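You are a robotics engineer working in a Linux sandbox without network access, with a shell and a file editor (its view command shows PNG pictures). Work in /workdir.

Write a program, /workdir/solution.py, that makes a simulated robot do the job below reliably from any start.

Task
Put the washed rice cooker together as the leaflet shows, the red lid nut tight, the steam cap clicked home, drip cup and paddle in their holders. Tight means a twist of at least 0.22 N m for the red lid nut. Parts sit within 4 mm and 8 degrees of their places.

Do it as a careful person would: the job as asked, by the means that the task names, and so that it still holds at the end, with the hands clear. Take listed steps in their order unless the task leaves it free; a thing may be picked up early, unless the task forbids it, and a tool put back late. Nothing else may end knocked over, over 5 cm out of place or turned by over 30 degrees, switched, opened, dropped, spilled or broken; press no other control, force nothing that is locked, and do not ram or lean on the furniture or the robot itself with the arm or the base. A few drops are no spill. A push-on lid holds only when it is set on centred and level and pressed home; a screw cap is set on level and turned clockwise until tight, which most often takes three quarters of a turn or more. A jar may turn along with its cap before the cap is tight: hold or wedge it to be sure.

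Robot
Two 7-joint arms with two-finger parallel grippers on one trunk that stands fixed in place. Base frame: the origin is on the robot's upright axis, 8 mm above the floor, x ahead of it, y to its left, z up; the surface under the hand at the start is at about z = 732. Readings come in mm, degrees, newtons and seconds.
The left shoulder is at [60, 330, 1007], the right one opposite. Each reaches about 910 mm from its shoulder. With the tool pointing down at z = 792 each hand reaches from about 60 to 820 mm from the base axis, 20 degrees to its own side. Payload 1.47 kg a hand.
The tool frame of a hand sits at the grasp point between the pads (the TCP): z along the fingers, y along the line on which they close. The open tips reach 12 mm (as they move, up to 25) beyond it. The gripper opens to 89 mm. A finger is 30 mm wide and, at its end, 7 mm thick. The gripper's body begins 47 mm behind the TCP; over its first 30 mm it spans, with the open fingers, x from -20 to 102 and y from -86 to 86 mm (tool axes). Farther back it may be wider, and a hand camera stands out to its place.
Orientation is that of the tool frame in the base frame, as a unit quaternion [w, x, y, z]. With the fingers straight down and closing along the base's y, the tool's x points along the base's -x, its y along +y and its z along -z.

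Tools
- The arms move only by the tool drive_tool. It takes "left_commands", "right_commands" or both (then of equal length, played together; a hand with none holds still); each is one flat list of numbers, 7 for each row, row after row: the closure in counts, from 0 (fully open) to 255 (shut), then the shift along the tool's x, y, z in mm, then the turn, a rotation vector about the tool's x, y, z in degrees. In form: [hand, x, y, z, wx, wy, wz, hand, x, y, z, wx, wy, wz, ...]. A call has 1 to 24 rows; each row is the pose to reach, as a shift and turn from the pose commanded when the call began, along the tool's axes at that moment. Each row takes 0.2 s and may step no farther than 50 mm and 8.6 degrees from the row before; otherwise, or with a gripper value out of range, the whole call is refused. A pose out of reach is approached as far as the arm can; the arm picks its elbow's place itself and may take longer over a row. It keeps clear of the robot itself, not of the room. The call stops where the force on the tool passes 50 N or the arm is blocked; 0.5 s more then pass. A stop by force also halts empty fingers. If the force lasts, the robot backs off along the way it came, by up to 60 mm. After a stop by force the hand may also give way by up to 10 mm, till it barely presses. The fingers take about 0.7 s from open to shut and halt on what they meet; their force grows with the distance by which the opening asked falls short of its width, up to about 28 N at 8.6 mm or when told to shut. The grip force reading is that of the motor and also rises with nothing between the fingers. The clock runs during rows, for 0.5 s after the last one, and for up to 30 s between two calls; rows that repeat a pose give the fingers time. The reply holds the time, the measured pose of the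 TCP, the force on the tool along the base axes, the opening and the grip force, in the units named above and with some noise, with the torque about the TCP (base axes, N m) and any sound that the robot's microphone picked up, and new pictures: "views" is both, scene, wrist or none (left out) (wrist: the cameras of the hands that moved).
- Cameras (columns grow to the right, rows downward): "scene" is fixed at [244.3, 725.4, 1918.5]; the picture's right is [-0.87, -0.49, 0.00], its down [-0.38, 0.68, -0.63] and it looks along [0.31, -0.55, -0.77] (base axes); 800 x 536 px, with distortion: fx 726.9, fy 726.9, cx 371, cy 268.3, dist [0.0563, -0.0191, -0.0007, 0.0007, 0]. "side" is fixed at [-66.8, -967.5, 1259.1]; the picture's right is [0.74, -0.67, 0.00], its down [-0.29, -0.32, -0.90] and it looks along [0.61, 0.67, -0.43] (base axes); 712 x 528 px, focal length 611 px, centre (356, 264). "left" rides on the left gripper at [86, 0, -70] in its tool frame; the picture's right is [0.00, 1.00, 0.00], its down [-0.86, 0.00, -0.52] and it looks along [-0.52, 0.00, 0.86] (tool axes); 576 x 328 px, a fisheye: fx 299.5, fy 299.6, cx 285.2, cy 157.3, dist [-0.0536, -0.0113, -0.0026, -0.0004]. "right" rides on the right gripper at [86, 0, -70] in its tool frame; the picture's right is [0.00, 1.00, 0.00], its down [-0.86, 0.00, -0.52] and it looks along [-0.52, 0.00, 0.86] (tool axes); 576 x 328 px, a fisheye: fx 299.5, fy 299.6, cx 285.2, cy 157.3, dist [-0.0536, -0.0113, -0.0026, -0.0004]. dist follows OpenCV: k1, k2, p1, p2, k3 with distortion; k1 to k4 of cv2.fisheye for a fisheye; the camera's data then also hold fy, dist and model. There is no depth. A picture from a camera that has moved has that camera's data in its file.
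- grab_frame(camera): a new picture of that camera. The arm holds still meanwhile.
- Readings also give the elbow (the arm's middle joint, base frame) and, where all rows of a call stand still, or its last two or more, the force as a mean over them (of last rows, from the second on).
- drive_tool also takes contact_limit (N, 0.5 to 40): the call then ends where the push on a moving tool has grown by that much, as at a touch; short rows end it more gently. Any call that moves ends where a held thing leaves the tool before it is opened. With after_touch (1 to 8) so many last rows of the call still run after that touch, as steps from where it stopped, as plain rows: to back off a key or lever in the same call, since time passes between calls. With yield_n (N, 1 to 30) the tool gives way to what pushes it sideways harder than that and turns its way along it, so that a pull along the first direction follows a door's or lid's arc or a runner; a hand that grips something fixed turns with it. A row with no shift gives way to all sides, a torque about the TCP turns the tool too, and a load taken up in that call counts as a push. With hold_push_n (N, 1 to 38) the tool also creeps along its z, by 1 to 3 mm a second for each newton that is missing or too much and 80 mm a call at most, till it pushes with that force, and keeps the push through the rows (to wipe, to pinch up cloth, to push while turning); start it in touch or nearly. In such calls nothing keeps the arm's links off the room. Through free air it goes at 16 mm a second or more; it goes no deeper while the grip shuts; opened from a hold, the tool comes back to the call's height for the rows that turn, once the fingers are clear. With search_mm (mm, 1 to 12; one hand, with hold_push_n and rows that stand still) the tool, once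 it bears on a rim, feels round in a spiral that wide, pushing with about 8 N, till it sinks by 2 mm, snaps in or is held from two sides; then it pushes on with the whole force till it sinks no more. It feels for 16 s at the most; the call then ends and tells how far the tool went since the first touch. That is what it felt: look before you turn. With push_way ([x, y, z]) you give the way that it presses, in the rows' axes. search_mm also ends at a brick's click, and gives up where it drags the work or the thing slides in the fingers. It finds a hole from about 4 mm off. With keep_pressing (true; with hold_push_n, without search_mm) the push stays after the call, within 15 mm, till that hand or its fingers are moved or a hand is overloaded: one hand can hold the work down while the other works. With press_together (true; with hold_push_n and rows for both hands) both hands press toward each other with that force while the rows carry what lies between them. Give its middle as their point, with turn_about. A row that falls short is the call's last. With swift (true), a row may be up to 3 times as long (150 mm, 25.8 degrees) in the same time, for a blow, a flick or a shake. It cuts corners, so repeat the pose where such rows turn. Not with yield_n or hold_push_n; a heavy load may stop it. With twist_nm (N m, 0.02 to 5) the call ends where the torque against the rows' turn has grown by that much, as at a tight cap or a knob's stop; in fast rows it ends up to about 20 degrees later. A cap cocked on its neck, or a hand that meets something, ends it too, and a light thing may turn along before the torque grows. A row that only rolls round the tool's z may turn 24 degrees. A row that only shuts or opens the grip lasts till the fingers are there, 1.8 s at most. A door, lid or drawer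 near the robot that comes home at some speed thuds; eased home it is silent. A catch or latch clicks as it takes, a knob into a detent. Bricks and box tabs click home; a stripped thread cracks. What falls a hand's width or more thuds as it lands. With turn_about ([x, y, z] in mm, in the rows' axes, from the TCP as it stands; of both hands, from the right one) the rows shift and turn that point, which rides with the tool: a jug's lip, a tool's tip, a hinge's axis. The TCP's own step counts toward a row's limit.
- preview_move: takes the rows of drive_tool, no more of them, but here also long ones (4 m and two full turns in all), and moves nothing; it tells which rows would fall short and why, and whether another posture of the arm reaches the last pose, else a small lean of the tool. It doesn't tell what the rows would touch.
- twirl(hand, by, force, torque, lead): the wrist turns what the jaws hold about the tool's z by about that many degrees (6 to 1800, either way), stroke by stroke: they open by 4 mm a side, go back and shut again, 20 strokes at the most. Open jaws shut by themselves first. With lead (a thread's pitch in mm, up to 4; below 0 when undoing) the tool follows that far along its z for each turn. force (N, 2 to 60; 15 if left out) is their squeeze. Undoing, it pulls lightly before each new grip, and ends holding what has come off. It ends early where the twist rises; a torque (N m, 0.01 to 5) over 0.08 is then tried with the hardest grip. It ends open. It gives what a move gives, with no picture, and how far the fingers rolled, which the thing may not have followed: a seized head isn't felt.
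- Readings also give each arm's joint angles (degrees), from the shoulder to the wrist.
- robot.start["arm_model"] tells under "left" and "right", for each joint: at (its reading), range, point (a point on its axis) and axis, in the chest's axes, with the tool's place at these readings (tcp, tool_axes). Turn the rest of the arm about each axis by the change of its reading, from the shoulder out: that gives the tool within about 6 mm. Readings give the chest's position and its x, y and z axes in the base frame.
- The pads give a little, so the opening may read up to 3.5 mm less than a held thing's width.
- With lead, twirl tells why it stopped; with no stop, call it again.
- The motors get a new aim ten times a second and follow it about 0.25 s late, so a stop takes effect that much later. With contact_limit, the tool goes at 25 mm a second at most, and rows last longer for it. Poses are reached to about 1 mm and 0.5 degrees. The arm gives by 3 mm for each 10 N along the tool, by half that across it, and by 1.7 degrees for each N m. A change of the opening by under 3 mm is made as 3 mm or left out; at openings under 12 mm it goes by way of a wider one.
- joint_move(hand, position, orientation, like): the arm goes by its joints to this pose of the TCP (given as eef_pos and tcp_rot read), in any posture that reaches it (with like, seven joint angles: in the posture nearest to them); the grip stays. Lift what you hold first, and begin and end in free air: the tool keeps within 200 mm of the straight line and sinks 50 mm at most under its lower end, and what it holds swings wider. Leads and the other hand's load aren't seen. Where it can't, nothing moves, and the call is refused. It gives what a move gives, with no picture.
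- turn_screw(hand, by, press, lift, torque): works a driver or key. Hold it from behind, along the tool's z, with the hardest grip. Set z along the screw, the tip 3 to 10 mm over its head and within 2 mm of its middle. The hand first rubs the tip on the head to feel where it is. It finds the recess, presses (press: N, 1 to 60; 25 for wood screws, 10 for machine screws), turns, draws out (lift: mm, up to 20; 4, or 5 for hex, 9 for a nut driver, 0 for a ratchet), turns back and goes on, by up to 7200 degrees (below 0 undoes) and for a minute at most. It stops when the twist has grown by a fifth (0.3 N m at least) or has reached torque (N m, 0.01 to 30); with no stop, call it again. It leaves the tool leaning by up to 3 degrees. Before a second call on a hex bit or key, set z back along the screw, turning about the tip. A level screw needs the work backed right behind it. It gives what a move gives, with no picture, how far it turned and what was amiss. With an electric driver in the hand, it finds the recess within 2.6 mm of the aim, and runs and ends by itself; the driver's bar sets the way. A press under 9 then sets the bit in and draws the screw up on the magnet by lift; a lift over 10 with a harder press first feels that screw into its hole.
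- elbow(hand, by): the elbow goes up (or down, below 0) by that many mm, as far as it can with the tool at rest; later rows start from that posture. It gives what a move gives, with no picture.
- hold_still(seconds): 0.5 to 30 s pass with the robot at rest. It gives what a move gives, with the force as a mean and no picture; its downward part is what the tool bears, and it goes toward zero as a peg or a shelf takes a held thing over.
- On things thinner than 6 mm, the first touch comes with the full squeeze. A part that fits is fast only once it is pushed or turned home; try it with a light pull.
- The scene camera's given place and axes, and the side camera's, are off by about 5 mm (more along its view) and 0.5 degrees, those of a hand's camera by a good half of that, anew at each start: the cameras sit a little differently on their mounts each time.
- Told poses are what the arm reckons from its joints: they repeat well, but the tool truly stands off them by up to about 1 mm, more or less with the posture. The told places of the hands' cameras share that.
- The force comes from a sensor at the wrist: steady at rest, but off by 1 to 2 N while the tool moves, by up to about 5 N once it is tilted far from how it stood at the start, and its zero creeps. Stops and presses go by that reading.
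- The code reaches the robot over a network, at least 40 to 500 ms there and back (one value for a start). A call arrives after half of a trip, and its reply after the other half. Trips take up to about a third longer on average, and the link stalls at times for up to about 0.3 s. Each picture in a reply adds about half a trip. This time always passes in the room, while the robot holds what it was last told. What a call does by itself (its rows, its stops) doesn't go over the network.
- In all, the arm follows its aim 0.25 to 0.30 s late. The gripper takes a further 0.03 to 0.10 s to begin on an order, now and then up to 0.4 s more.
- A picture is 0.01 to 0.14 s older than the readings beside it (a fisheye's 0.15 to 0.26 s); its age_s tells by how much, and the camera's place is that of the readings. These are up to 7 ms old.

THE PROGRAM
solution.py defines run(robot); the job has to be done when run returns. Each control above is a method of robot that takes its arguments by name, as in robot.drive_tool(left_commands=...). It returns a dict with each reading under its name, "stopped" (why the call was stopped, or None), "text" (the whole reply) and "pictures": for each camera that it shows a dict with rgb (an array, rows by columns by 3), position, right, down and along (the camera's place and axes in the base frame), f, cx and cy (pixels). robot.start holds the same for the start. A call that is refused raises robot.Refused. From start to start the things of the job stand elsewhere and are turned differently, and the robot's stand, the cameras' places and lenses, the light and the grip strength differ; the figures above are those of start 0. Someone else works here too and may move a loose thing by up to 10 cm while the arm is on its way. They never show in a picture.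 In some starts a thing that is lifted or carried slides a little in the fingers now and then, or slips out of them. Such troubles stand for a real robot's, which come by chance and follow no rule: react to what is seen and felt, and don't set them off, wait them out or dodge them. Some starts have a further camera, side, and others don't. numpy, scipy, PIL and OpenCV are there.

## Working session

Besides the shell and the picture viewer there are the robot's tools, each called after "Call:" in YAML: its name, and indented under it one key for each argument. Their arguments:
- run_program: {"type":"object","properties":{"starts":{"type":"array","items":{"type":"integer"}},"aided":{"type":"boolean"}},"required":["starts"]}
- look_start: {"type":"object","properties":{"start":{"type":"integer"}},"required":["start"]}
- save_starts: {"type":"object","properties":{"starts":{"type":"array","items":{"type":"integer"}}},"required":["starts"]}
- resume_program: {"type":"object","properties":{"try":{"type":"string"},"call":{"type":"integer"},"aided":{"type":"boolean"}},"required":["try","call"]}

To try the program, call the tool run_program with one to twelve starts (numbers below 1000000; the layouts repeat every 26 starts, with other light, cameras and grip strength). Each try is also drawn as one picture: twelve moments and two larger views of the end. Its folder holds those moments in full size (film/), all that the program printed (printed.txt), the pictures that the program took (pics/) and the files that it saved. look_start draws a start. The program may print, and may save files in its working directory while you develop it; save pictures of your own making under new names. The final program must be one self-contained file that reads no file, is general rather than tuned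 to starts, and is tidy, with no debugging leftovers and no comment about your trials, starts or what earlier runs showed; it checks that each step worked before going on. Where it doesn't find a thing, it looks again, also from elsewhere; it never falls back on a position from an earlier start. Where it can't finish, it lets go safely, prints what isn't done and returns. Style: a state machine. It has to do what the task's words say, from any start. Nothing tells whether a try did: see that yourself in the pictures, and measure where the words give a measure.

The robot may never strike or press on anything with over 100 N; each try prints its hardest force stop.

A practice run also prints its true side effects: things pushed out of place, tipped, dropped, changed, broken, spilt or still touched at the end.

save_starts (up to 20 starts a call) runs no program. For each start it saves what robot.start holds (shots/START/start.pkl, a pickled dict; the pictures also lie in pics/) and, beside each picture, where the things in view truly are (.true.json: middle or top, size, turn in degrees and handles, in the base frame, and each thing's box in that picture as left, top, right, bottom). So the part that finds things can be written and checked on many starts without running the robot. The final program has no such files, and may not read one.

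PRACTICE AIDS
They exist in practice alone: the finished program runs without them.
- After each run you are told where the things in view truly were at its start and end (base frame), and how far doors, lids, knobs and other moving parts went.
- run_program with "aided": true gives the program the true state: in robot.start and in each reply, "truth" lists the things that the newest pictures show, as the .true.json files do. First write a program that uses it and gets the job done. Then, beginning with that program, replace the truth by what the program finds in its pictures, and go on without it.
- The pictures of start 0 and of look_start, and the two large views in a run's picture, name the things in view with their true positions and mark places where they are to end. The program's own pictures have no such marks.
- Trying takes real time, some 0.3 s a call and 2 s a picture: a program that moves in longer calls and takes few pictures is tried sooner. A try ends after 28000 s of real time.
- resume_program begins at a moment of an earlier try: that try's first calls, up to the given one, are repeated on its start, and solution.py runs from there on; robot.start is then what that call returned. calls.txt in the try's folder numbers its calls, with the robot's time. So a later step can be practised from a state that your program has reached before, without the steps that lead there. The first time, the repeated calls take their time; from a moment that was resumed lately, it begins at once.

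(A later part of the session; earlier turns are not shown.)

```bash
cd /workdir; python dev/rep.py 029; grep "paddle" runs/029*/printed.txt | cut -c1-170
```

```text
029_start10 |paddle l-53> (appr paddle 0.45 e1.5) <<REFUSED joint_move it found no way there; nothing moved>> <<REFUSED joint_move it found no way there; nothing moved>> <<REFUSED joint_move it found no way there; nothing moved>> r-63 r-20 (appr paddle 0.53 e0.7) RECENTRE |cup r35> l20 (alig cup 0.80 e2.7) lower:55 (alig cup 0.81 e4.2) lower:14 |lid | END [] t1056 paddle 3.9/3
== survey ['paddle'] call 2 t 640 cpu 1
== look_again ['paddle'] call 27 t 671 cpu 2
== plan ['paddle'] call 27 t 671 cpu 2
== approach ['paddle'] call 28 t 675 cpu 3
   track approach paddle 0.45 d [ 1.5 -0.7  0.9] [-0.  0.  0.] err [ 1.5 -0.7  0.4] yaw 0.0 tilt 0.0/1 | prior err [ 0.   0.  -0.5] yaw 0.0 tilt 0.0/1
== grasp ['paddle'] call 31 t 681 cpu 3
== carry ['paddle'] call 40 t 696 cpu 3
== set_down ['paddle'] call 45 t 707 cpu 3
== plan ['paddle'] call 50 t 716 cpu 3
== approach ['paddle'] call 51 t 719 cpu 4
   track approach paddle 0.75 d [0.3 1.8 0.3] [-0.   0.  -0.1] err [-0.5  0.8 -0.3] yaw -0.1 tilt 88.2/88 | prior err [-0.7 -1.1 -0.6] yaw 0.0 tilt 88.2/88
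== grasp ['paddle'] call 55 t 724 cpu 4
== carry ['paddle'] call 65 t 742 cpu 4
== align ['paddle'] call 69 t 760 cpu 4
   track see_held paddle 0.70 d [ 0.4 -0.1 -0.3] [-0.2  1.2  0.2] err [ 0.7 -1.  -0.3] yaw 0.0 tilt 1.0/0 | prior err [0.8 0.2 0.1] yaw -0.1 tilt 0.2/0
   hunt paddle 0.75 err [ 0.7 -1.1 -0.4] yaw 0.0 tilt 1.0/0
   track see_held paddle 0.62 d [-0.1 -0.  -0.6] [-0.6  0.7 -0.3] err [ 0.3 -1.9 -0.2] yaw 0.3 tilt 0.5/1 | prior err [ 0.4 -0.9 -0.5] yaw -0.3 tilt 0.2/1
   hunt paddle 0.69 err [ 0.3 -2.  -0.3] yaw 0.3 tilt 0.4/1
== lower ['paddle'] call 74 t 766 cpu 5
== align ['paddle'] call 79 t 774 cpu 5
   track see_held paddle 0.69 d [-1.2 -0.1  0.6] [0.3 0.6 0.2] err [ 0.2 -1.7  0.2] yaw -0.0 tilt 0.7/1 | prior err [ 0.1 -2.3 -0.6] yaw 0.4 tilt 0.2/1
   hunt paddle 0.75 err [ 0.7 -0.9 -0.6] yaw 0.4 tilt 0.7/1
== lower ['paddle'] call 81 t 775 cpu 5
== release ['paddle'] call 90 t 790 cpu 5
== check ['paddle'] call 95 t 796 cpu 5
   hunt paddle 0.73 err [ 0.3 -1.3 -0.3] yaw -0.7 tilt 2.9/6
== advance ['paddle'] call 97 t 798 cpu 5
The rice paddle is in place.
== inspect ['paddle'] call 97 t 798 cpu 5
   hunt paddle 0.56 err [ 0.3 -0.2 -0.8] yaw 0.4 tilt 4.8/6
== plan ['paddle'] call 108 t 817 cpu 6
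== approach ['paddle'] call 108 t 817 cpu 6
   track approach paddle 0.53 d [0.4 0.5 0.2] [-0.   0.   0.1] err [ 0.7  0.3 -0.6] yaw 0.6 tilt 4.8/6 | prior err [ 0.3 -0.2 -0.8] yaw 0.4 tilt 4.8/6
== grasp ['paddle'] call 112 t 824 cpu 7
== recentre ['paddle'] call 121 t 836 cpu 7
== release ['paddle'] call 123 t 838 cpu 7
== inspect ['paddle'] call 131 t 848 cpu 7
   hunt paddle 0.58 err [0.2 2.  0.4] yaw -1.0 tilt 3.4/2
END [] t1056 paddle 3.9/3
```

```bash
cd /workdir; ls; wc -l src/*; cat dev/mk.sh; cat src/a_geom.py src/b_kit.py
```

```text
dev
old
pics
runs
shots
solution.py
src
src_022
src_023
start0
  174 src/a_geom.py
  230 src/b_kit.py
  446 src/c_vision.py
  218 src/d_arm.py
  226 src/e_plan.py
  487 src/f_job.py
 1781 total
cd /workdir; cat src/a_geom.py src/b_kit.py src/d_arm.py src/c_vision.py src/e_plan.py src/f_job.py > solution.py
if [ "$1" != final ]; then cat dev/hook.py dev/model.py >> solution.py; echo >> solution.py; echo "$1" >> solution.py; fi
python -c "import solution"
"""Puts the washed rice cooker together, part by part, in the order of its leaflet.

Lengths are in mm, angles in degrees, forces in N. A pose is a 4 x 4 matrix in the base frame.
"""
import copy
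import itertools
import math
from dataclasses import dataclass, field

import cv2
import numpy as np
from scipy.spatial.transform import Rotation


# ---------------------------------------------------------------- geometry

def vec(*values):
    return np.array(values, float)


UP = vec(0, 0, 1)


def norm(v):
    return np.linalg.norm(v, axis=-1)


def unit(v):
    return v / (norm(v)[..., None] + 1e-12)


def rotation(turn):
    return Rotation.from_rotvec(turn, degrees=True).as_matrix()


def turn_of(matrix):
    return Rotation.from_matrix(matrix[..., :3, :3]).as_rotvec(degrees=True)


def frame(place=(0, 0, 0), turn=(0, 0, 0)):
    pose = np.eye(4)
    pose[:3, :3], pose[:3, 3] = rotation(turn), place
    return pose


def spin(angle):
    return frame(turn=(0, 0, angle))


def shifted(pose, shift):
    moved = pose.copy()
    moved[..., :3, 3] += shift
    return moved


def apply(pose, points):
    return np.asarray(points, float) @ pose[:3, :3].T + pose[:3, 3]


def bearing(v):
    return np.degrees(np.arctan2(v[..., 1], v[..., 0]))


def wrap(angle):
    return (angle + 180) % 360 - 180


def tilt_of(pose):
    return math.degrees(math.acos(np.clip(pose[2, 2], -1, 1)))


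def tool(heading, lean):
    """Fingers down and tipped by lean towards heading, which is the camera's side."""
    return spin(heading) @ frame(turn=(0, -lean, 0)) @ frame(turn=(180, 0, 0))


inv = np.linalg.inv


class Trouble(Exception):
    """A step did not work out."""


# ---------------------------------------------------------------- shapes
# edges(eye) gives rows of a point and its tangent on the lines that a camera at eye can see.

@dataclass
class Ring:
    radius: float
    z: float
    at: tuple = (0, 0)

    def edges(self, eye=None):
        a = np.linspace(0, 2 * math.pi, 12 + int(self.radius / 2), endpoint=False)
        out, along = np.c_[np.cos(a), np.sin(a), 0 * a], np.c_[-np.sin(a), np.cos(a), 0 * a]
        return np.c_[vec(*self.at, self.z) + self.radius * out, along]


@dataclass
class Line:
    corners: list

    def edges(self, eye=None):
        corners, rows = np.array(self.corners, float), []
        for a, b in zip(corners, corners[1:]):
            length = norm(b - a)
            trim = min(3 / length, .25)
            rows += [[*(a + t * (b - a)), *unit(b - a)] for t in np.linspace(trim, 1 - trim, 3 + int(length / 12))]
        return np.array(rows)


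@dataclass
class Tube:
    outer: float
    low: float
    high: float
    inner: float = -1e3
    at: tuple = (0, 0)

    def distance(self, p):
        r = np.hypot(p[..., 0] - self.at[0], p[..., 1] - self.at[1])
        return outside(np.maximum(r - self.outer, self.inner - r),
                       np.maximum(p[..., 2] - self.high, self.low - p[..., 2]))

    def outline(self):
        return [row[:3] for z in (self.low, self.high) for row in Ring(self.outer, z, self.at).edges()[::2]]

    def edges(self, eye):
        towards = eye[:2] - self.at
        if norm(towards) < self.outer + .12 * abs(eye[2] - self.high):
            return np.zeros((0, 6))
        side = math.degrees(math.acos(self.outer / norm(towards)))
        return np.vstack([Line(apply(frame((*self.at, 0), (0, 0, bearing(towards) + angle)),
                                     [(self.outer, 0, self.low), (self.outer, 0, self.high)])).edges()
                          for angle in (side, -side)])


@dataclass
class Box:
    x: tuple
    y: tuple
    z: tuple
    bevel: float = 0
    draft: float = 0

    def distance(self, p):
        return outside(*(np.maximum(p[..., i] - high, low - p[..., i])
                         for i, (low, high) in enumerate((self.x, self.y, self.z))))

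    def outline(self):
        return list(itertools.product(*(np.linspace(low, high, 2 + int((high - low) / 45))
                                        for low, high in (self.x, self.y, self.z))))

    def edges(self, eye):
        spans = np.array([self.x, self.y, self.z], float)
        middle, half, axes = spans.mean(1), np.ptp(spans, axis=1) / 2 - self.bevel, np.eye(3)
        rows = [np.zeros((0, 6))]
        for i, a, b in itertools.product(range(3), (-1, 1), (-1, 1)):
            faces = np.array([a * axes[i - 1], b * axes[i - 2]])
            point = middle + faces.sum(0) * half
            if np.prod(faces @ (eye - point)) < 0:
                out = unit(np.cross(axes[i], eye - point))
                point += self.bevel * out * np.sign(out @ faces.sum(0))
                ends = np.array([point - axes[i] * half, point + axes[i] * half])
                ends[:, :2] -= np.sign(ends - middle)[:, :2] * self.draft * (self.z[1] - ends[:, 2:])
                rows.append(Line(ends).edges())
        return np.vstack(rows)


def outside(*gaps):
    gaps = np.stack(gaps)
    return np.sqrt((np.maximum(gaps, 0) ** 2).sum(0)) + np.minimum(gaps.max(0), 0)


# ---------------------------------------------------------------- the kit
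# Each thing is described standing upright, with its foot at z = 0 and x pointing away from the user.

ROUND = tuple(range(0, 360, 15))
TWOFOLD = (0, 180)
ASKEW = 8
WARMER, REDDER = vec(7, -7, 0), vec(1.8, -1.8, 0)
LIGHTER, DARKER, PALER = vec(1.5, 1.5, 1.5), vec(1.5, -2.4, -.4), vec(7, -6, 1)


@dataclass
class Blob:
    """Round a thing's middle, there is more colour at radius inner than at outer; its solids from first on have it."""
    inner: float
    outer: float
    colour: np.ndarray
    first: int = 0


@dataclass
class Hold:
    """A family of grips on a part in rest: the pads close on width round point, and stay above point's height.

    They open by play more. With touch, the tips first feel for what is under them and back off by that much.
    """
    point: tuple
    width: float
    headings: tuple
    leans: tuple
    play: float = 14
    cost: float = 0
    seats: bool = True
    touch: float = None
    rest: np.ndarray = field(default_factory=frame)


@dataclass
class Part:
    """Solids take up room; marks are edges to see, the outline first; middle is a height on the axis.

    The part slides by entry into its seat on host. In the fingers it may come to hang lower by sag.
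    """
    label: str
    solids: list
    marks: list
    middle: float
    blobs: list
    turns: tuple = (0,)
    holds: list = ()
    host: str = None
    seat: np.ndarray = None
    entry: float = 0
    sag: float = 30
    on_block: np.ndarray = None
    points_at: tuple = None
    rests: list = ()
    underside: list = ()

    def __post_init__(self):
        self.hull = np.array([point for solid in self.solids for point in solid.outline()])
        self.radius = norm(self.hull - self.middle * UP).max()

    def centre(self, pose):
        return apply(pose, self.middle * UP)

    def attitudes(self):
        """The ways in which the part can lie on the origin."""
        return [spin(heading) @ rest for rest in self.rests or [frame()]
                for heading in ((0,) if self.turns == ROUND and tilt_of(rest) % 180 < 1 else range(0, 360, 30))]

    def level(self, pose):
        """A frame with the base's axes at the middle of the part, in the frame of the part at pose."""
        return inv(pose) @ frame(self.centre(pose))


def rectangle(x, y, z):
    return Line([(x, y, z), (-x, y, z), (-x, -y, z), (x, -y, z), (x, y, z)])


def pair(box):
    return [box, Box(box.x, (-box.y[1], -box.y[0]), box.z, box.bevel)]


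def tipped(tilt, middle, height, roll=0):
    """A rest in which a part is tilted towards x, with its middle at height over the origin."""
    return frame((0, 0, height), (0, tilt, 0)) @ frame((0, 0, -middle), (0, 0, roll))


def shifting(point, width, rest):
    """Grips with which to turn a lying part, and wide ones with which to fetch it askew out of a tight spot."""
    return [Hold(point, width, TWOFOLD, (0,), cost=3, seats=False, rest=rest),
            Hold(point, width, range(0, 360, 30), (30, 50), play=30, cost=ASKEW, seats=False, rest=rest)]


def righting(width, side, over):
    """Grips for a round part that lies on its side or stands on its head."""
    return [*shifting((0, 0, 4), width, side),
            Hold((width / 2 - 19, 0, 3), width, (0,), (55, 62, 68), cost=2, seats=False, rest=over)]


POSTS = pair(Box((93.6, 106.2), (8.7, 18), (124, 149), 1.5))
HOLDERS = [Box((-29, 29), (113.2, 143), (48, 72.5), .5), Box((-33, 33), (-137.7, -123.1), (28, 70), .5)]
EARS = pair(Box((-20, 20), (93.5, 106), (92, 112), 2.5))
HANDLE = Box((-57.8, -44.1), (-25.9, 25.9), (24, 40), 2.5)
NUT_SIDE, NUT_OVER = tipped(90, 12, 19.5), tipped(180, 12, 11.5)
CAP_SIDE, CAP_OVER = tipped(90, 19, 19), tipped(180, 19, 7)
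PIN_SIDE = tipped(83, 24.5, 7.5)
WEIGHT_SIDE, WEIGHT_OVER = tipped(90, 13, 13), tipped(180, 13, 12.5)
PADDLE_FLAT = tipped(88.2, 32, 3.8)
CUP_SIDE, CUP_END, CUP_OVER = tipped(90, 24, 10.5, 90), tipped(90, 24, 24.5), tipped(180, 24, 24, 90)

KIT = {
    'body': Part(
        'cooker body',
        [Tube(106.5, 0, 120, 81), Tube(101, 0, 123, 85), Tube(90, 0, 33), Box((-125, -90), (-56, 56), (0, 100)),
         Box((-20, 20), (-125, 115), (40, 66)), *POSTS, *HOLDERS],
        [Ring(101.4, 125), Ring(80.8, 122), *POSTS, *HOLDERS],
        124, [Blob(92, 150, WARMER)]),
    'block': Part(
        'draining block',
        [Box((-65, 65), (-50, 50), (0, 22)), Box((27, 43), (-35, 35), (0, 42))],
        [rectangle(65, 50, 22)],
        22, [], TWOFOLD),
    'pot': Part(
        'inner pot',
        [Tube(79, 0, 94, 75.5), Tube(88, 90, 94, 75.5), Tube(79, 0, 3), *EARS],
        [Ring(87.9, 94.3), Ring(75.4, 94.3), *EARS],
        94, [Blob(72, 105, DARKER)], TWOFOLD,
        [Hold((0, 100, 94.3), 12, TWOFOLD, range(0, 91, 10), touch=0)],
        'body', frame((0, 0, 35)), 92, sag=45),
    'insert': Part(
        'steaming insert',
        [Tube(68.5, 0, 16), Tube(5, 16, 44), Tube(8, 44, 61.5)],
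        [Ring(68.7, 16.5), Tube(7.9, 44, 61.4), Ring(7.9, 61.4)],
        16, [Blob(58, 82, WARMER), Blob(28, 82, WARMER)], ROUND,
        [Hold((0, 0, 38), 16, (0,), (0, 8, 15, 22))],
        'pot', frame((0, 0, 4)), 92),
    'gasket': Part(
        'sealing gasket',
        [Tube(87.3, 8, 14, 70), Tube(74, 0, 14, 70)],
        [Ring(87.3, 14), Ring(69.4, 14)],
        14, [Blob(78, 102, WARMER), Blob(78, 52, WARMER)], ROUND,
        [Hold((0, 78.3, 5), 19, TWOFOLD, (0, 15, 30))],
        'pot', frame((0, 0, 88)), 8),
    'plate': Part(
        'pressure plate',
        [Tube(86.5, 6, 10), Tube(68, 0, 10), Tube(7, 10, 47), Tube(4.7, 10, 53, at=(52, 0)),
         Box((85, 105.5), (-7.6, 7.6), (6, 10))],
        [Ring(86.5, 10), Line([(87, -7.6, 10), (105.3, -7.6, 10), (105.3, 7.6, 10), (87, 7.6, 10)]),
         Tube(4.7, 12, 53, at=(52, 0)), Ring(4.7, 53, (52, 0)), Tube(6.8, 12, 30)],
        10, [Blob(75, 100, WARMER), Blob(35, 100, WARMER)], (0,),
        [Hold((0, 0, 13), 14, ROUND, (0, 15, 30, 45, 55, 65))],
        'gasket', frame((0, 0, 7.6)), 14, points_at=(100, 0, 0)),
    'lid': Part(
        'lid shell',
        [Tube(88, 0, 19), Tube(85, 0, 23), HANDLE],
        [Ring(86.1, 22), Ring(7.7, 24), Ring(5.5, 24, (52, 0)), Ring(5.3, 24, (12, 52)), Ring(9.4, 24, (12, 52)),
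         Ring(8.5, 24, (12, -52)), HANDLE],
        23, [Blob(74, 108, WARMER), Blob(74, 108, LIGHTER), Blob(28, 108, LIGHTER)], (0,),
        [Hold((-51, 0, 26), 14, (90, 270), (0, 15, -15, 30))],
        'plate', frame((0, 0, 9.4)), 44),
    'nut': Part(
        'red lid nut',
        [Tube(19.8, 6, 23), Tube(13.7, 0, 6)],
        [Ring(18.9, 23.5)],
        12, [Blob(9, 42, REDDER)], ROUND,
        [Hold((0, 0, 5), 41, (0,), (0, 12, 25, 40)),
         Hold((4, 0, 7), 41, (180,), (58, 65), cost=2, rest=NUT_SIDE), *righting(41, NUT_SIDE, NUT_OVER)],
        'lid', frame((0, 0, 24)), 14,
        rests=[frame(), NUT_SIDE, NUT_OVER], underside=[Ring(20, 6), Ring(13.7, 0), Tube(20, 6, 22)]),
    'cap': Part(
        'steam cap',
        [Tube(19, 12, 22), Tube(12.5, 12, 27), Tube(8, 0, 12)],
        [Ring(19.2, 22.8), Ring(9.7, 26.3), Ring(8.2, 26.3), Ring(5.2, 26.3), Ring(3.7, 26.3)],
        19, [Blob(13, 32, DARKER)], ROUND,
        [Hold((0, 0, 15), 38, (0,), (0, 15, 30, 45, 55)),
         Hold((9, 0, 7), 38, (0,), (0,), cost=4, rest=CAP_SIDE),
         Hold((11, 0, 4), 38, (0,), (-15,), cost=3, rest=CAP_SIDE), *righting(38, CAP_SIDE, CAP_OVER)],
        'lid', frame((12, -52, 12)), 12, on_block=frame((-35, -20, 10)),
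        rests=[frame(), tipped(47.5, 19, 18.7), CAP_SIDE, CAP_OVER],
        underside=[Ring(19.2, 12), Tube(19.2, 12, 22), Ring(8.1, 0), Tube(8.1, 0, 12)]),
    'pin': Part(
        'float pin',
        [Tube(7, 20, 29), Tube(4.5, 0, 20)],
        [Ring(6.9, 29), Tube(4.6, 0, 17), Ring(4.3, 0)],
        24.5, [Blob(3, 18, REDDER)], ROUND,
        [Hold((0, 0, 21), 14, (0,), (0, 15, 30, 45, 55)), Hold((11.5, 0, 2), 14, (0,), (0,), cost=4, rest=PIN_SIDE),
         *shifting((-5, 0, 2), 14, PIN_SIDE)],
        'lid', frame((12, 52, 4)), 20, on_block=frame((-40, 25, 5)),
        rests=[frame(), PIN_SIDE], underside=[Ring(7, 20), Tube(7.1, 20, 29)]),
    'weight': Part(
        'pressure weight',
        [Tube(13, 0, 17), Tube(13, 17, 23.5), Tube(7, 17, 25.5)],
        [Ring(13, 24), Tube(13, 0, 23), Ring(13, 0)],
        13, [Blob(6, 32, DARKER, 1), Blob(6, 32, WARMER)], ROUND,
        [Hold((0, 0, 6), 26, (0,), (0, 15, 30, 45)),
         Hold((3, 0, 2), 26, (180,), (58, 65), cost=2, rest=WEIGHT_SIDE), *righting(26, WEIGHT_SIDE, WEIGHT_OVER)],
        'lid', frame((52, 0, 28)), 16, rests=[frame(), WEIGHT_SIDE, WEIGHT_OVER], underside=[Ring(13.1, 17)]),
    'paddle': Part(
        'rice paddle',
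        [Box((-2.5, 2.5), (-28, 28), (0, 62)), Box((-5, 5), (-10, 10), (62, 165))],
        [Box((-5.2, 5.2), (-10, 10), (80, 165), 3), Line([(0, -22, -.3), (0, 22, -.3)]),
         *(Line([(0, side * 27.8, 12), (0, side * 27.8, 54.5), (0, side * 10, 81)]) for side in (-1, 1))],
        32, [Blob(17, 48, WARMER), Blob(17, 48, LIGHTER)], TWOFOLD,
        [Hold((0, 0, 130), 20, (0,), (0, 20, -20, 40, -40)),
         Hold((93, 0, 1.5), 20, (180,), (25, 35, 45, 55), touch=1.5, rest=PADDLE_FLAT),
         *shifting((100, 0, 1.5), 20, PADDLE_FLAT), *shifting((0, 0, 1), 56, PADDLE_FLAT)],
        'body', frame((0, -130.5, 30), (0, 0, 90)), 41, sag=60, on_block=frame((35, 0, 5), (0, -1.1, 0)),
        rests=[PADDLE_FLAT]),
    'cup': Part(
        'drip cup',
        [Box((-22, 22), (-8, 8), (0, 1.5)), *pair(Box((-25, 25), (9.5, 11), (12, 48)))],
        [rectangle(24.9, 10.8, 48), rectangle(23.7, 9.6, 48), Box((-24.9, 24.9), (-10.8, 10.8), (0, 48), 1, .03)],
        24, [Blob(7, 48, PALER)], TWOFOLD,
        [Hold((0, 5, 37), 50, (90,), (0, 10, 15, 20)), Hold((0, -3, 37), 50, (90,), (0, 15)),
         Hold((0, 0, 37), 50, (90,), (30, 45, 60)), Hold((0, 0, 30), 22, (0,), (0, 15, 30, 45)),
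         Hold((-14, 0, 30), 22, (0,), (35, 45, 55, 65), cost=1),
         Hold((-10, 0, 28), 22, (-45, -30, -15, 15, 30, 45), (45, 55, 65), play=50, cost=ASKEW, seats=False),
         Hold((0, 0, 2), 49, (180,), (55, 62), cost=2, seats=False, rest=CUP_SIDE),
         Hold((2, 0, 18), 21, (180,), (55, 62), cost=2, seats=False, rest=CUP_END),
         *shifting((0, 0, 3), 49, CUP_SIDE), *shifting((0, 0, 22), 21, CUP_END),
         Hold((-7, 0, 14), 49, (0,), (62, 68), cost=2, seats=False, rest=CUP_OVER),
         Hold((0, 0, 18), 21, (90,), (0, 55, 62), cost=2, seats=False, rest=CUP_OVER)],
        'body', frame((0, 127.8, 50)), 23, rests=[frame(), CUP_SIDE, CUP_END, CUP_OVER]),
}
ORDER = [name for name, part in KIT.items() if part.host]
ON_BLOCK = [name for name, part in KIT.items() if part.on_block is not None]
SEARCH_ORDER = ['gasket', 'lid', 'pot', 'body', 'insert', 'plate', 'nut', 'block', 'weight', 'cup']
```

```bash
cd /workdir; cat src/d_arm.py; cat dev/hook.py
```

```text
# ---------------------------------------------------------------- the arms

OPEN = 88.8
CAMERA_AT = vec(86, 0, -70)
CAMERA_ALONG = vec(-.52, 0, .86)
PAD = vec(0, 0, 15)
STRAIGHT_WRIST = 10


def tip_reach(opening):
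    """How far the fingertips stand beyond the TCP: they swing forward as they close."""
    return math.sqrt(55 ** 2 - (opening / 2 - 9) ** 2) - 30.5


OPEN_FINGERS = [Line([(x, side * y, z) for x, y, z in corners]) for side in (-1, 1) for corners in (
    [(14, 44, 10), (-14, 44, 10), (-14, 44.1, -24)], [(15, 47, 10.75), (15, 55, 10.75)],
    [(15, 52.2, 11), (15, 52.2, -4)])]


def finger_boxes(opening):
    """What the fingers hide from their camera, in the tool frame."""
    tip, pad = tip_reach(opening), opening / 2
    return [Box((-x, x), sorted((side * (pad + inner), side * (pad + outer))), (tip - back, tip - front))
            for side in (-1, 1)
            for x, inner, outer, front, back in
            ((15.5, 0, 10, 0, 40), (17, 3, 16, 22, 60), (19, 8, 25, 42, 75), (19, 8, 50, 60, 80))]


def hand_spheres(opening):
    """The hand as spheres (x, y, z, radius) in the tool frame."""
    tip, pad = tip_reach(opening), opening / 2
    finger = [(x, pad + 4, tip - back, 4) for x in (-12, 0, 12) for back in (3, 14)]
    finger += [(x, pad + 6, tip - 28, 6) for x in (-10, 10)]
    finger += [(x, y, z, r) for x in (-10, 10) for y, z, r in
               ((pad + 10, tip - 45, 8), (pad + 24, tip - 60, 10), (pad / 2 + 45, -68, 16))]
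    spheres = finger + [(x, -y, z, r) for x, y, z, r in finger]
    spheres += [(0, y, -68, 22) for y in (-24, 0, 24)]
    spheres += [(0, 0, -112, 42), (48, 0, -92, 24), (86, 0, -68, 23), (88, 0, -95, 25), (-38, 0, -148, 36),
                (0, 0, -165, 48), (0, 0, -215, 50), (0, 0, -260, 50)]
    return np.array(spheres, float)


class Chain:
    """Kinematics of one arm, for many postures at once."""

    def __init__(self, start, side):
        model = start['arm_model'][side]
        chest = shifted(frame(), start['chest position'])
        chest[:3, :3] = np.transpose(start['chest axes'])
        self.zero = vec(*model['at'])
        self.low, self.high = np.transpose(model['range'])
        self.points = apply(chest, model['point'])
        self.axes = unit(np.array(model['axis']) @ chest[:3, :3].T)
        self.tool = chest @ frame(model['tcp'], turn_of(np.transpose(model['tool_axes'])))
        self.shoulder = self.points[0]
        self.roll_sense = round(self.axes[6] @ self.tool[:3, 2])

    def forward(self, joints):
        """Tool poses, and a point and the direction of each joint's axis."""
        pose = np.tile(np.eye(4), (len(joints), 1, 1))
        points, axes = [], []
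        for point, axis, angle in zip(self.points, self.axes, (joints - self.zero).T):
            points.append(pose[:, :3, :3] @ point + pose[:, :3, 3])
            axes.append(pose[:, :3, :3] @ axis)
            step = np.tile(np.eye(4), (len(joints), 1, 1))
            step[:, :3, :3] = rotation(angle[:, None] * axis)
            step[:, :3, 3] = point - step[:, :3, :3] @ point
            pose = pose @ step
        return pose @ self.tool, np.stack(points, 1), np.stack(axes, 1)

    def between(self, start, end, shares):
        """Poses and joints at these shares of the way by the joints from one (pose, joints) to another."""
        weights = np.c_[1 - shares, shares]
        poses, joints = map(np.array, zip(start, end))
        offsets = (poses - self.forward(joints)[0])[:, :3, 3]
        return shifted(self.forward(weights @ joints)[0], weights @ offsets), weights @ joints

    def solve(self, poses, seed=None, rise=0):
        """Elbow-up joint angles for the poses, and how strained each is (inf: out of reach, or when raised by rise)."""
        poses = np.asarray(poses)
        joints = np.zeros((len(poses), 7)) + (vec(0, 10, 0, 90, 0, 60, 0) if seed is None else seed)
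        if seed is None:
            joints[:, 0] = self.axes[0, 2] * bearing(poses[:, :3, 3] - 200 * poses[:, :3, 2] - self.shoulder)
        ease = vec(1, 1, .05, 1, 1, 1, 3)
        for _ in range(45):
            now, points, axes = self.forward(joints)
            miss = np.c_[poses[:, :3, 3] - now[:, :3, 3],
                         200 * np.radians(turn_of(poses[:, :3, :3] @ now[:, :3, :3].transpose(0, 2, 1)))]
            if norm(miss).max() < .05:
                break
            slopes = np.concatenate([np.cross(axes, now[:, None, :3, 3] - points), 200 * axes], 2)
            eased = slopes * ease[:, None]
            step = eased @ np.linalg.solve(slopes.transpose(0, 2, 1) @ eased + 50 * np.eye(6), miss[..., None])
            step = np.degrees(step[..., 0])
            step *= np.minimum(1, 15 / (np.abs(step[:, :6]).max(1, keepdims=True) + 1e-9))
            joints += step
            joints[:, 6] = wrap(joints[:, 6])
            joints[:, :6] = np.clip(joints[:, :6], self.low[:6], self.high[:6])
        reach = np.maximum(norm(points[:, 5] - self.shoulder), norm(points[:, 5] + rise * UP - self.shoulder))
        room = np.minimum(joints - self.low, self.high - joints).min(1)
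        strain = (np.maximum(reach - 590, 0) / 35) ** 2 + (np.maximum(300 - reach, 0) / 50) ** 2 \
            + (joints[:, 4] / 90) ** 2 + (joints[:, 6] / 130) ** 2 + (np.maximum(joints[:, 5] - 110, 0) / 30) ** 2 \
            + np.clip((2 * STRAIGHT_WRIST - joints[:, 5]) / STRAIGHT_WRIST, 0, 2.5)
        return joints, np.where((norm(miss) < .5) & (reach < (643 if rise else 647)) & (room > 6), strain, np.inf)


class Arm:
    """One arm: its latest readings, the pose that it was last told, and its moves."""

    def __init__(self, robot, side):
        self.robot, self.side = robot, side
        self.chain = Chain(robot.start, side)
        self.closure, self.heard = 0, ''
        self.read(robot.start)
        self.aim = self.pose

    def read(self, reply):
        w, x, y, z = reply[self.side + '_tcp_rot']
        self.pose = frame(reply[self.side + '_eef_pos'], Rotation.from_quat([x, y, z, w]).as_rotvec(degrees=True))
        self.joints = vec(*reply[self.side + '_joint angles'])
        self.force = vec(*reply[self.side + '_contact_force'])
        self.torque = vec(*reply[self.side + '_wrist_torque'])
        self.width = reply[self.side + '_width']
        self.stopped = reply['stopped'] or ('out of reach' if 'out of reach' in reply['text'] else None)
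        self.heard += ' '.join(line for line in reply['text'].splitlines() if 'heard' in line)

    def drive(self, poses, **options):
        rows = [[self.closure, *step[:3, 3], *turn_of(step)] for step in inv(self.aim) @ np.array(poses)]
        self.read(self.robot.drive_tool(**{self.side + '_commands': np.ravel(rows).tolist()}, **options))
        self.aim = self.pose if self.stopped else poses[-1]

    def glide(self, goal, stride=20, twist=6, **options):
        """Goes straight to goal; tells whether it got there without a stop."""
        start = self.aim
        shift, turn = (goal - start)[:3, 3], turn_of(inv(start) @ goal)
        count = max(1, math.ceil(max(norm(shift) / stride, norm(turn) / twist)))
        poses = [shifted(start @ frame(turn=turn * t), shift * t) for t in np.arange(1, count + 1) / count]
        for first in range(0, count, 24):
            self.drive(poses[first:first + 24], **options)
            if self.stopped:
                return False
        return True

    def nudge(self, shift, stride=20, **options):
        return self.glide(shifted(self.aim, shift), stride, **options)

    def settle(self, goal, point):
        """Works off the joints' friction until the readings put point (tool frame) where goal has it."""
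        for gain in (.8, .6, .5, .5, .5):
            miss, turn = apply(goal, point) - apply(self.pose, point), turn_of(inv(self.pose) @ goal)
            if norm(miss[:2]) < .45 and abs(miss[2]) < 1 and norm(turn) < .6:
                return
            if norm(miss) > 8:
                raise Trouble('the %s arm does not get to its place' % self.side)
            aim = self.aim @ frame(point, turn * gain * (norm(turn) > .3)) @ frame(-vec(*point))
            self.glide(shifted(aim, miss * gain))

    def reach(self, goal, point):
        self.glide(goal)
        self.settle(goal, point)

    def sink(self, goal, limit, stride=4, up=UP):
        """Goes straight against up to goal's level; tells whether something that bears limit stopped it."""
        for _ in range(4):
            before = self.pose
            if self.nudge((goal - self.pose)[:3, 3] @ up * up, stride, contact_limit=limit):
                return False
            if (before - self.pose)[:3, 3] @ up < 1:
                break
        return True

    def screw(self, angle, twist, pitch=0, **options):
        """Rolls the hand by angle, following a thread; tells whether it got there without a stop."""
        steps = np.linspace(0, angle, 1 + max(1, math.ceil(abs(angle) / twist)))[1:]
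        self.drive([self.aim @ frame((0, 0, pitch * step / 360), (0, 0, step)) for step in steps], **options)
        return not self.stopped

    def swing(self, pose, joints, splits=3):
        """Goes to pose by the joints, in halves where the robot refuses the whole way."""
        x, y, z, w = Rotation.from_matrix(pose[:3, :3]).as_quat().tolist()
        try:
            self.read(self.robot.joint_move(hand=self.side, position=pose[:3, 3].tolist(),
                                            orientation=[w, x, y, z], like=joints.tolist()))
        except self.robot.Refused:
            if not splits:
                raise
            middle = (self.joints + joints) / 2
            self.swing(self.chain.forward(middle[None])[0][0], middle, splits - 1)
            self.swing(pose, joints, splits - 1)
        self.aim = self.pose if self.stopped else pose
        self.check_way()

    def ferry(self, start, end):
        """Goes from one (pose, joints) to another, starting and ending softly so that a load is not shaken loose."""
        probe, _ = self.chain.between(start, end, np.linspace(0, 1, 11))
        steps = inv(probe[:-1]) @ probe[1:]
        count = 3 + 10 * max(norm(steps[:, :3, 3]).max() / 20, norm(turn_of(steps)).max() / 4.5)
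        legs = math.ceil(count / 24)
        eased = np.sin(np.linspace(0, math.pi / 2, 1 + math.ceil(count / legs))[1:]) ** 2
        for leg in range(legs):
            self.drive(self.chain.between(start, end, (leg + eased) / legs)[0])
            self.check_way()

    def check_way(self):
        if self.stopped:
            raise Trouble('the %s arm was stopped on its way: %s' % (self.side, self.stopped))

    def fingers(self, opening):
        closure = round(float(np.clip(255 * (1 - opening / OPEN), 0, 255)))
        if closure != self.closure:
            self.closure = closure
            self.drive([self.aim])

    def picture(self):
        self.read(self.robot.hold_still(seconds=.5))
        return self.robot.grab_frame(camera=self.side)['pictures'][self.side]



# ================= dev hook
import pickle as _pk, time as _time, sys as _sys, traceback as _tb
np.set_printoptions(precision=1, suppress=True, linewidth=220)
_NAMES={'body':'rice cooker body','pot':'inner pot','insert':'steaming insert','gasket':'grey sealing gasket','plate':'steel pressure plate','lid':'cream lid shell','nut':'red lid nut','cap':'black steam cap','pin':'red float pin','weight':'pressure weight','paddle':'rice paddle','cup':'drip cup','block':'draining block'}
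_SHORT={v:k for k,v in _NAMES.items()}
_MID={'body':(-8.5,2.5,74.5),'plate':(9.5,0,26.5),'pot':(0,0,56),'insert':(0,0,31),'gasket':(0,0,7),'lid':(0,0,20),'nut':(0,0,12),'cap':(0,0,13),'pin':(0,0,15),'weight':(0,0,13),'paddle':(0,0,82.5),'cup':(0,0,24),'block':(0,0,21)}
class _Rec:
    def __init__(s, robot, save=True):
        s.r=robot; s.Refused=robot.Refused; s.start=robot.start; s.n=0; s.T={}; s.t=0; s.fresh=set()
        s.f=open('log.pkl','wb') if save else None; s.dump(('start',{},dict(robot.start))); s.truth(robot.start)
    def dump(s,x):
        if s.f: _pk.dump(x,s.f); s.f.flush()
    def truth(s,r):
        if 'truth' in r and r.get('pictures'):
            s.fresh={_SHORT.get(t['name']) for t in r['truth']}; s.T.update({_SHORT[t['name']]:t for t in r['truth'] if t['name'] in _SHORT})
    def __getattr__(s,k):
        def f(**kw):
            try: r=getattr(s.r,k)(**kw)
            except s.Refused as e: s.dump((k,kw,str(e))); print('    REFUSED',k,str(e)[:150]); raise
            s.n+=1; s.dump((k,kw,dict(r))); s.truth(r); s.t=r.get('time',s.t)
            side=kw.get('hand') or ('left' if 'left_commands' in kw else 'right')
            if k in('drive_tool','joint_move'):
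                o={a:b for a,b in kw.items() if a in('contact_limit','twist_nm','yield_n','hold_push_n')}
                c=kw.get(side+'_commands')
                print('      .%d'%s.n,side[0],np.array(c[-7:]) if c else 'J %s'%np.round(r[side+'_joint angles']).astype(int),o or '',np.array(r[side+'_eef_pos']),'F',np.array(r[side+'_contact_force']),'T%.2f'%r[side+'_wrist_torque'][2],'w',r[side+'_width'],(r['stopped'] or '')[:70],*[l for l in r['text'].splitlines() if 'heard' in l])
            return r
        return f
def _err(n,pose):
    t=_R.T.get(n)
    if t is None or pose is None: return '-' if pose is None else '@%s'%pose[:3,3]
    per=360/len(KIT[n].turns); e=apply(pose,_MID[n])-t['centre']
    return 'err %s yaw %.1f tilt %.1f/%d%s'%(e,((bearing(pose[:3,0])-t['yaw']-90+per/2)%per-per/2)*(per>20),tilt_of(pose),t['tilt'],'' if n in _R.fresh else ' stale')
def _patch():
    tr,fi=World.track,World.find
    def track(s,n,views,prior,spread,pivot=frame()):
        p,sh=tr(s,n,views,prior,spread,pivot); d=inv(prior@pivot)@p@pivot
        print('   track',_sys._getframe(1).f_code.co_name,n,'%.2f'%sh,'d',d[:3,3],turn_of(d),_err(n,p),'| prior',_err(n,prior)); _LOG.append((_R.n,_sys._getframe(1).f_code.co_name,n,views,prior,spread,pivot,p,sh,dict(s.poses),dict(_R.T),set(_R.fresh))) if _KEEP else 0
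        return p,sh
    def find(s,n,*a,**k):
        p,m=fi(s,n,*a,**k); (m>0) and print('   find',n,'%.2f'%m,_err(n,p)); return p,m
    fp,hu=World.find_propped,World.hunt
    def find_propped(s,n,*a,**k):
        p,m=fp(s,n,*a,**k); print('   find',n,'%.2f'%m,_err(n,p),'propped'); return p,m
    def hunt(s,n,*a,**k):
        p,m=hu(s,n,*a,**k); (_sys._getframe(1).f_code.co_name in('see_held','follow','sight')) and print('   hunt',n,'%.2f'%m,_err(n,p)); return p,m
    World.find_propped,World.hunt=find_propped,hunt
    World.track,World.find=track,find
    import inspect
    for k in _STATES:
        def wrap_(k,f):
            def g(s,*a):
                print('==',k,s.todo[:1],'call',_R.n,'t %.0f'%_R.t,'cpu %.0f'%_time.process_time())
                r=f(s,*a)
                if k=='plan' and s.todo and s.move: m=s.move; print('   move',m.side,'final' if m.final else 'relay','w',m.grip.hold.width,'lean %.0f'%((180-tilt_of(m.grip.pose))*np.sign(m.grip.pose[2,0]+1e-6)),'cost %.1f'%m.cost,m.pick.joints.round(),m.put.joints.round())
                return r
            return g
        if hasattr(Job,k): setattr(Job,k,wrap_(k,getattr(Job,k)))
_STATES='survey take_nut advance look_again plan approach search grasp carry set_down align lower tighten run_down centre click press release check inspect recover put_back give_up finish recentre press_cap leave_nut put_aside'.split()
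def _inject():
    rng=np.random.default_rng(int(_R.start['left_eef_pos'][0]*10)+_SEED); carry=Job.carry; left=dict(_DROP)
    def c(s):
        mode=left.pop(s.name,None); arm=s.arm
        if mode=='tumble':
            p=(arm.pose@s.held)[:3,3]; sp=min(s.planner.free_spots(s.name),key=lambda q:norm(q[:3,3]-arm.chain.shoulder-(560,0,-270)))[:3,3]
            for k in range(60):
                h=shifted(tool(bearing(sp-arm.chain.shoulder)+rng.uniform(-80,80),rng.uniform(40,75))@spin(rng.choice([-1,1])*rng.uniform(90,170)),sp+(0,0,55+k))
                j,st=arm.chain.solve([h])
                if np.isfinite(st[0]) and s.planner.arm_gap(arm.side,h[None],j,70,(s.name,))[0]>12: break
            s.travel(arm,h); arm.fingers(70); arm.fingers(0); s.check_hold()
        if mode=='slip':
            ferry,swing=arm.ferry,arm.swing
            def f(a,b):
                if norm((a[0]-b[0])[:2,3])<100: return ferry(a,b)
                del arm.ferry; t=rng.uniform(.1,1); print('   INJECT at %.2f'%t)
                P,J=arm.chain.between(a,b,np.array([t])); ferry(a,(P[0],J[0])); arm.fingers(arm.width+12); arm.fingers(0); s.check_hold()
            arm.ferry=f
        return carry(s)
    Job.carry=c; fin=Job.finish
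    def f(s):
        if _DROP and len(s.todo)>1: print('Not done: SKIP',s.todo.pop(0)); s.failures=0; s.failed_moves=[]; return s.plan
        return fin(s)
    Job.finish=f
_DROP={}; _SEED=0; _PRE=False
_LOG=[]; _KEEP=False; _ONLY=None
def run(robot, save=True):
    global _R,_J
    if 'arm_model' not in robot.start: robot.start.update(ARM_MODEL)
    _R=_Rec(robot,save); _inject(); _patch(); _J=Job(_R)
    if _ONLY: _J.todo=list(_ONLY)
    if _PRE:
        for a in _J.arms.values(): a.closure=1; a.fingers(OPEN)
        def stock(views):
            w=_J.world; w.table=_R.T['body']['foot_top_z'][0]; _R.grab_frame(camera='scene')
            for n,t in _R.T.items(): w.poses[n]=frame((*t['centre'][:2],t['foot_top_z'][0]),(0,0,t['yaw']+90))@frame(-vec(*_MID[n])*(1,1,0))
            if 'block' not in w.poses: w.poses['block']=w.poses['paddle']@inv(KIT['paddle'].on_block)
            _J.done=ORDER[:ORDER.index(_ONLY[0])]
            for n in _J.done: w.poses.setdefault(n,w.seat_of(n))
        _J.world.take_stock=stock
        def area(): _J.planner.area=np.float32([(450,-650),(880,-650),(880,400),(450,400)])
        _J.planner.mark_table=area
    try: _J.run()
    except Exception: print(_tb.format_exc())
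    o=[]
    if _R.T:
        _R.grab_frame(camera='scene'); T=_R.T
        def seat(n): return frame() if n=='body' else seat(KIT[n].host)@KIT[n].seat
        B=frame(T['body']['centre'],(0,0,T['body']['yaw']+90))@frame(-vec(*_MID['body'])); B[2,3]=T['body']['foot_top_z'][0]
        for n in [n for n in ORDER if n in T]:
            e=norm(apply(inv(B),T[n]['centre'])-apply(seat(n),_MID[n]))
            if e>2.9 or T[n]['tilt']>3: o.append('%s %.1f/%d'%(n,e,T[n]['tilt']))
    print('END',_J.todo[:1],'t%.0f'%_R.t,*o)
    if save: print('-'*2600)
```

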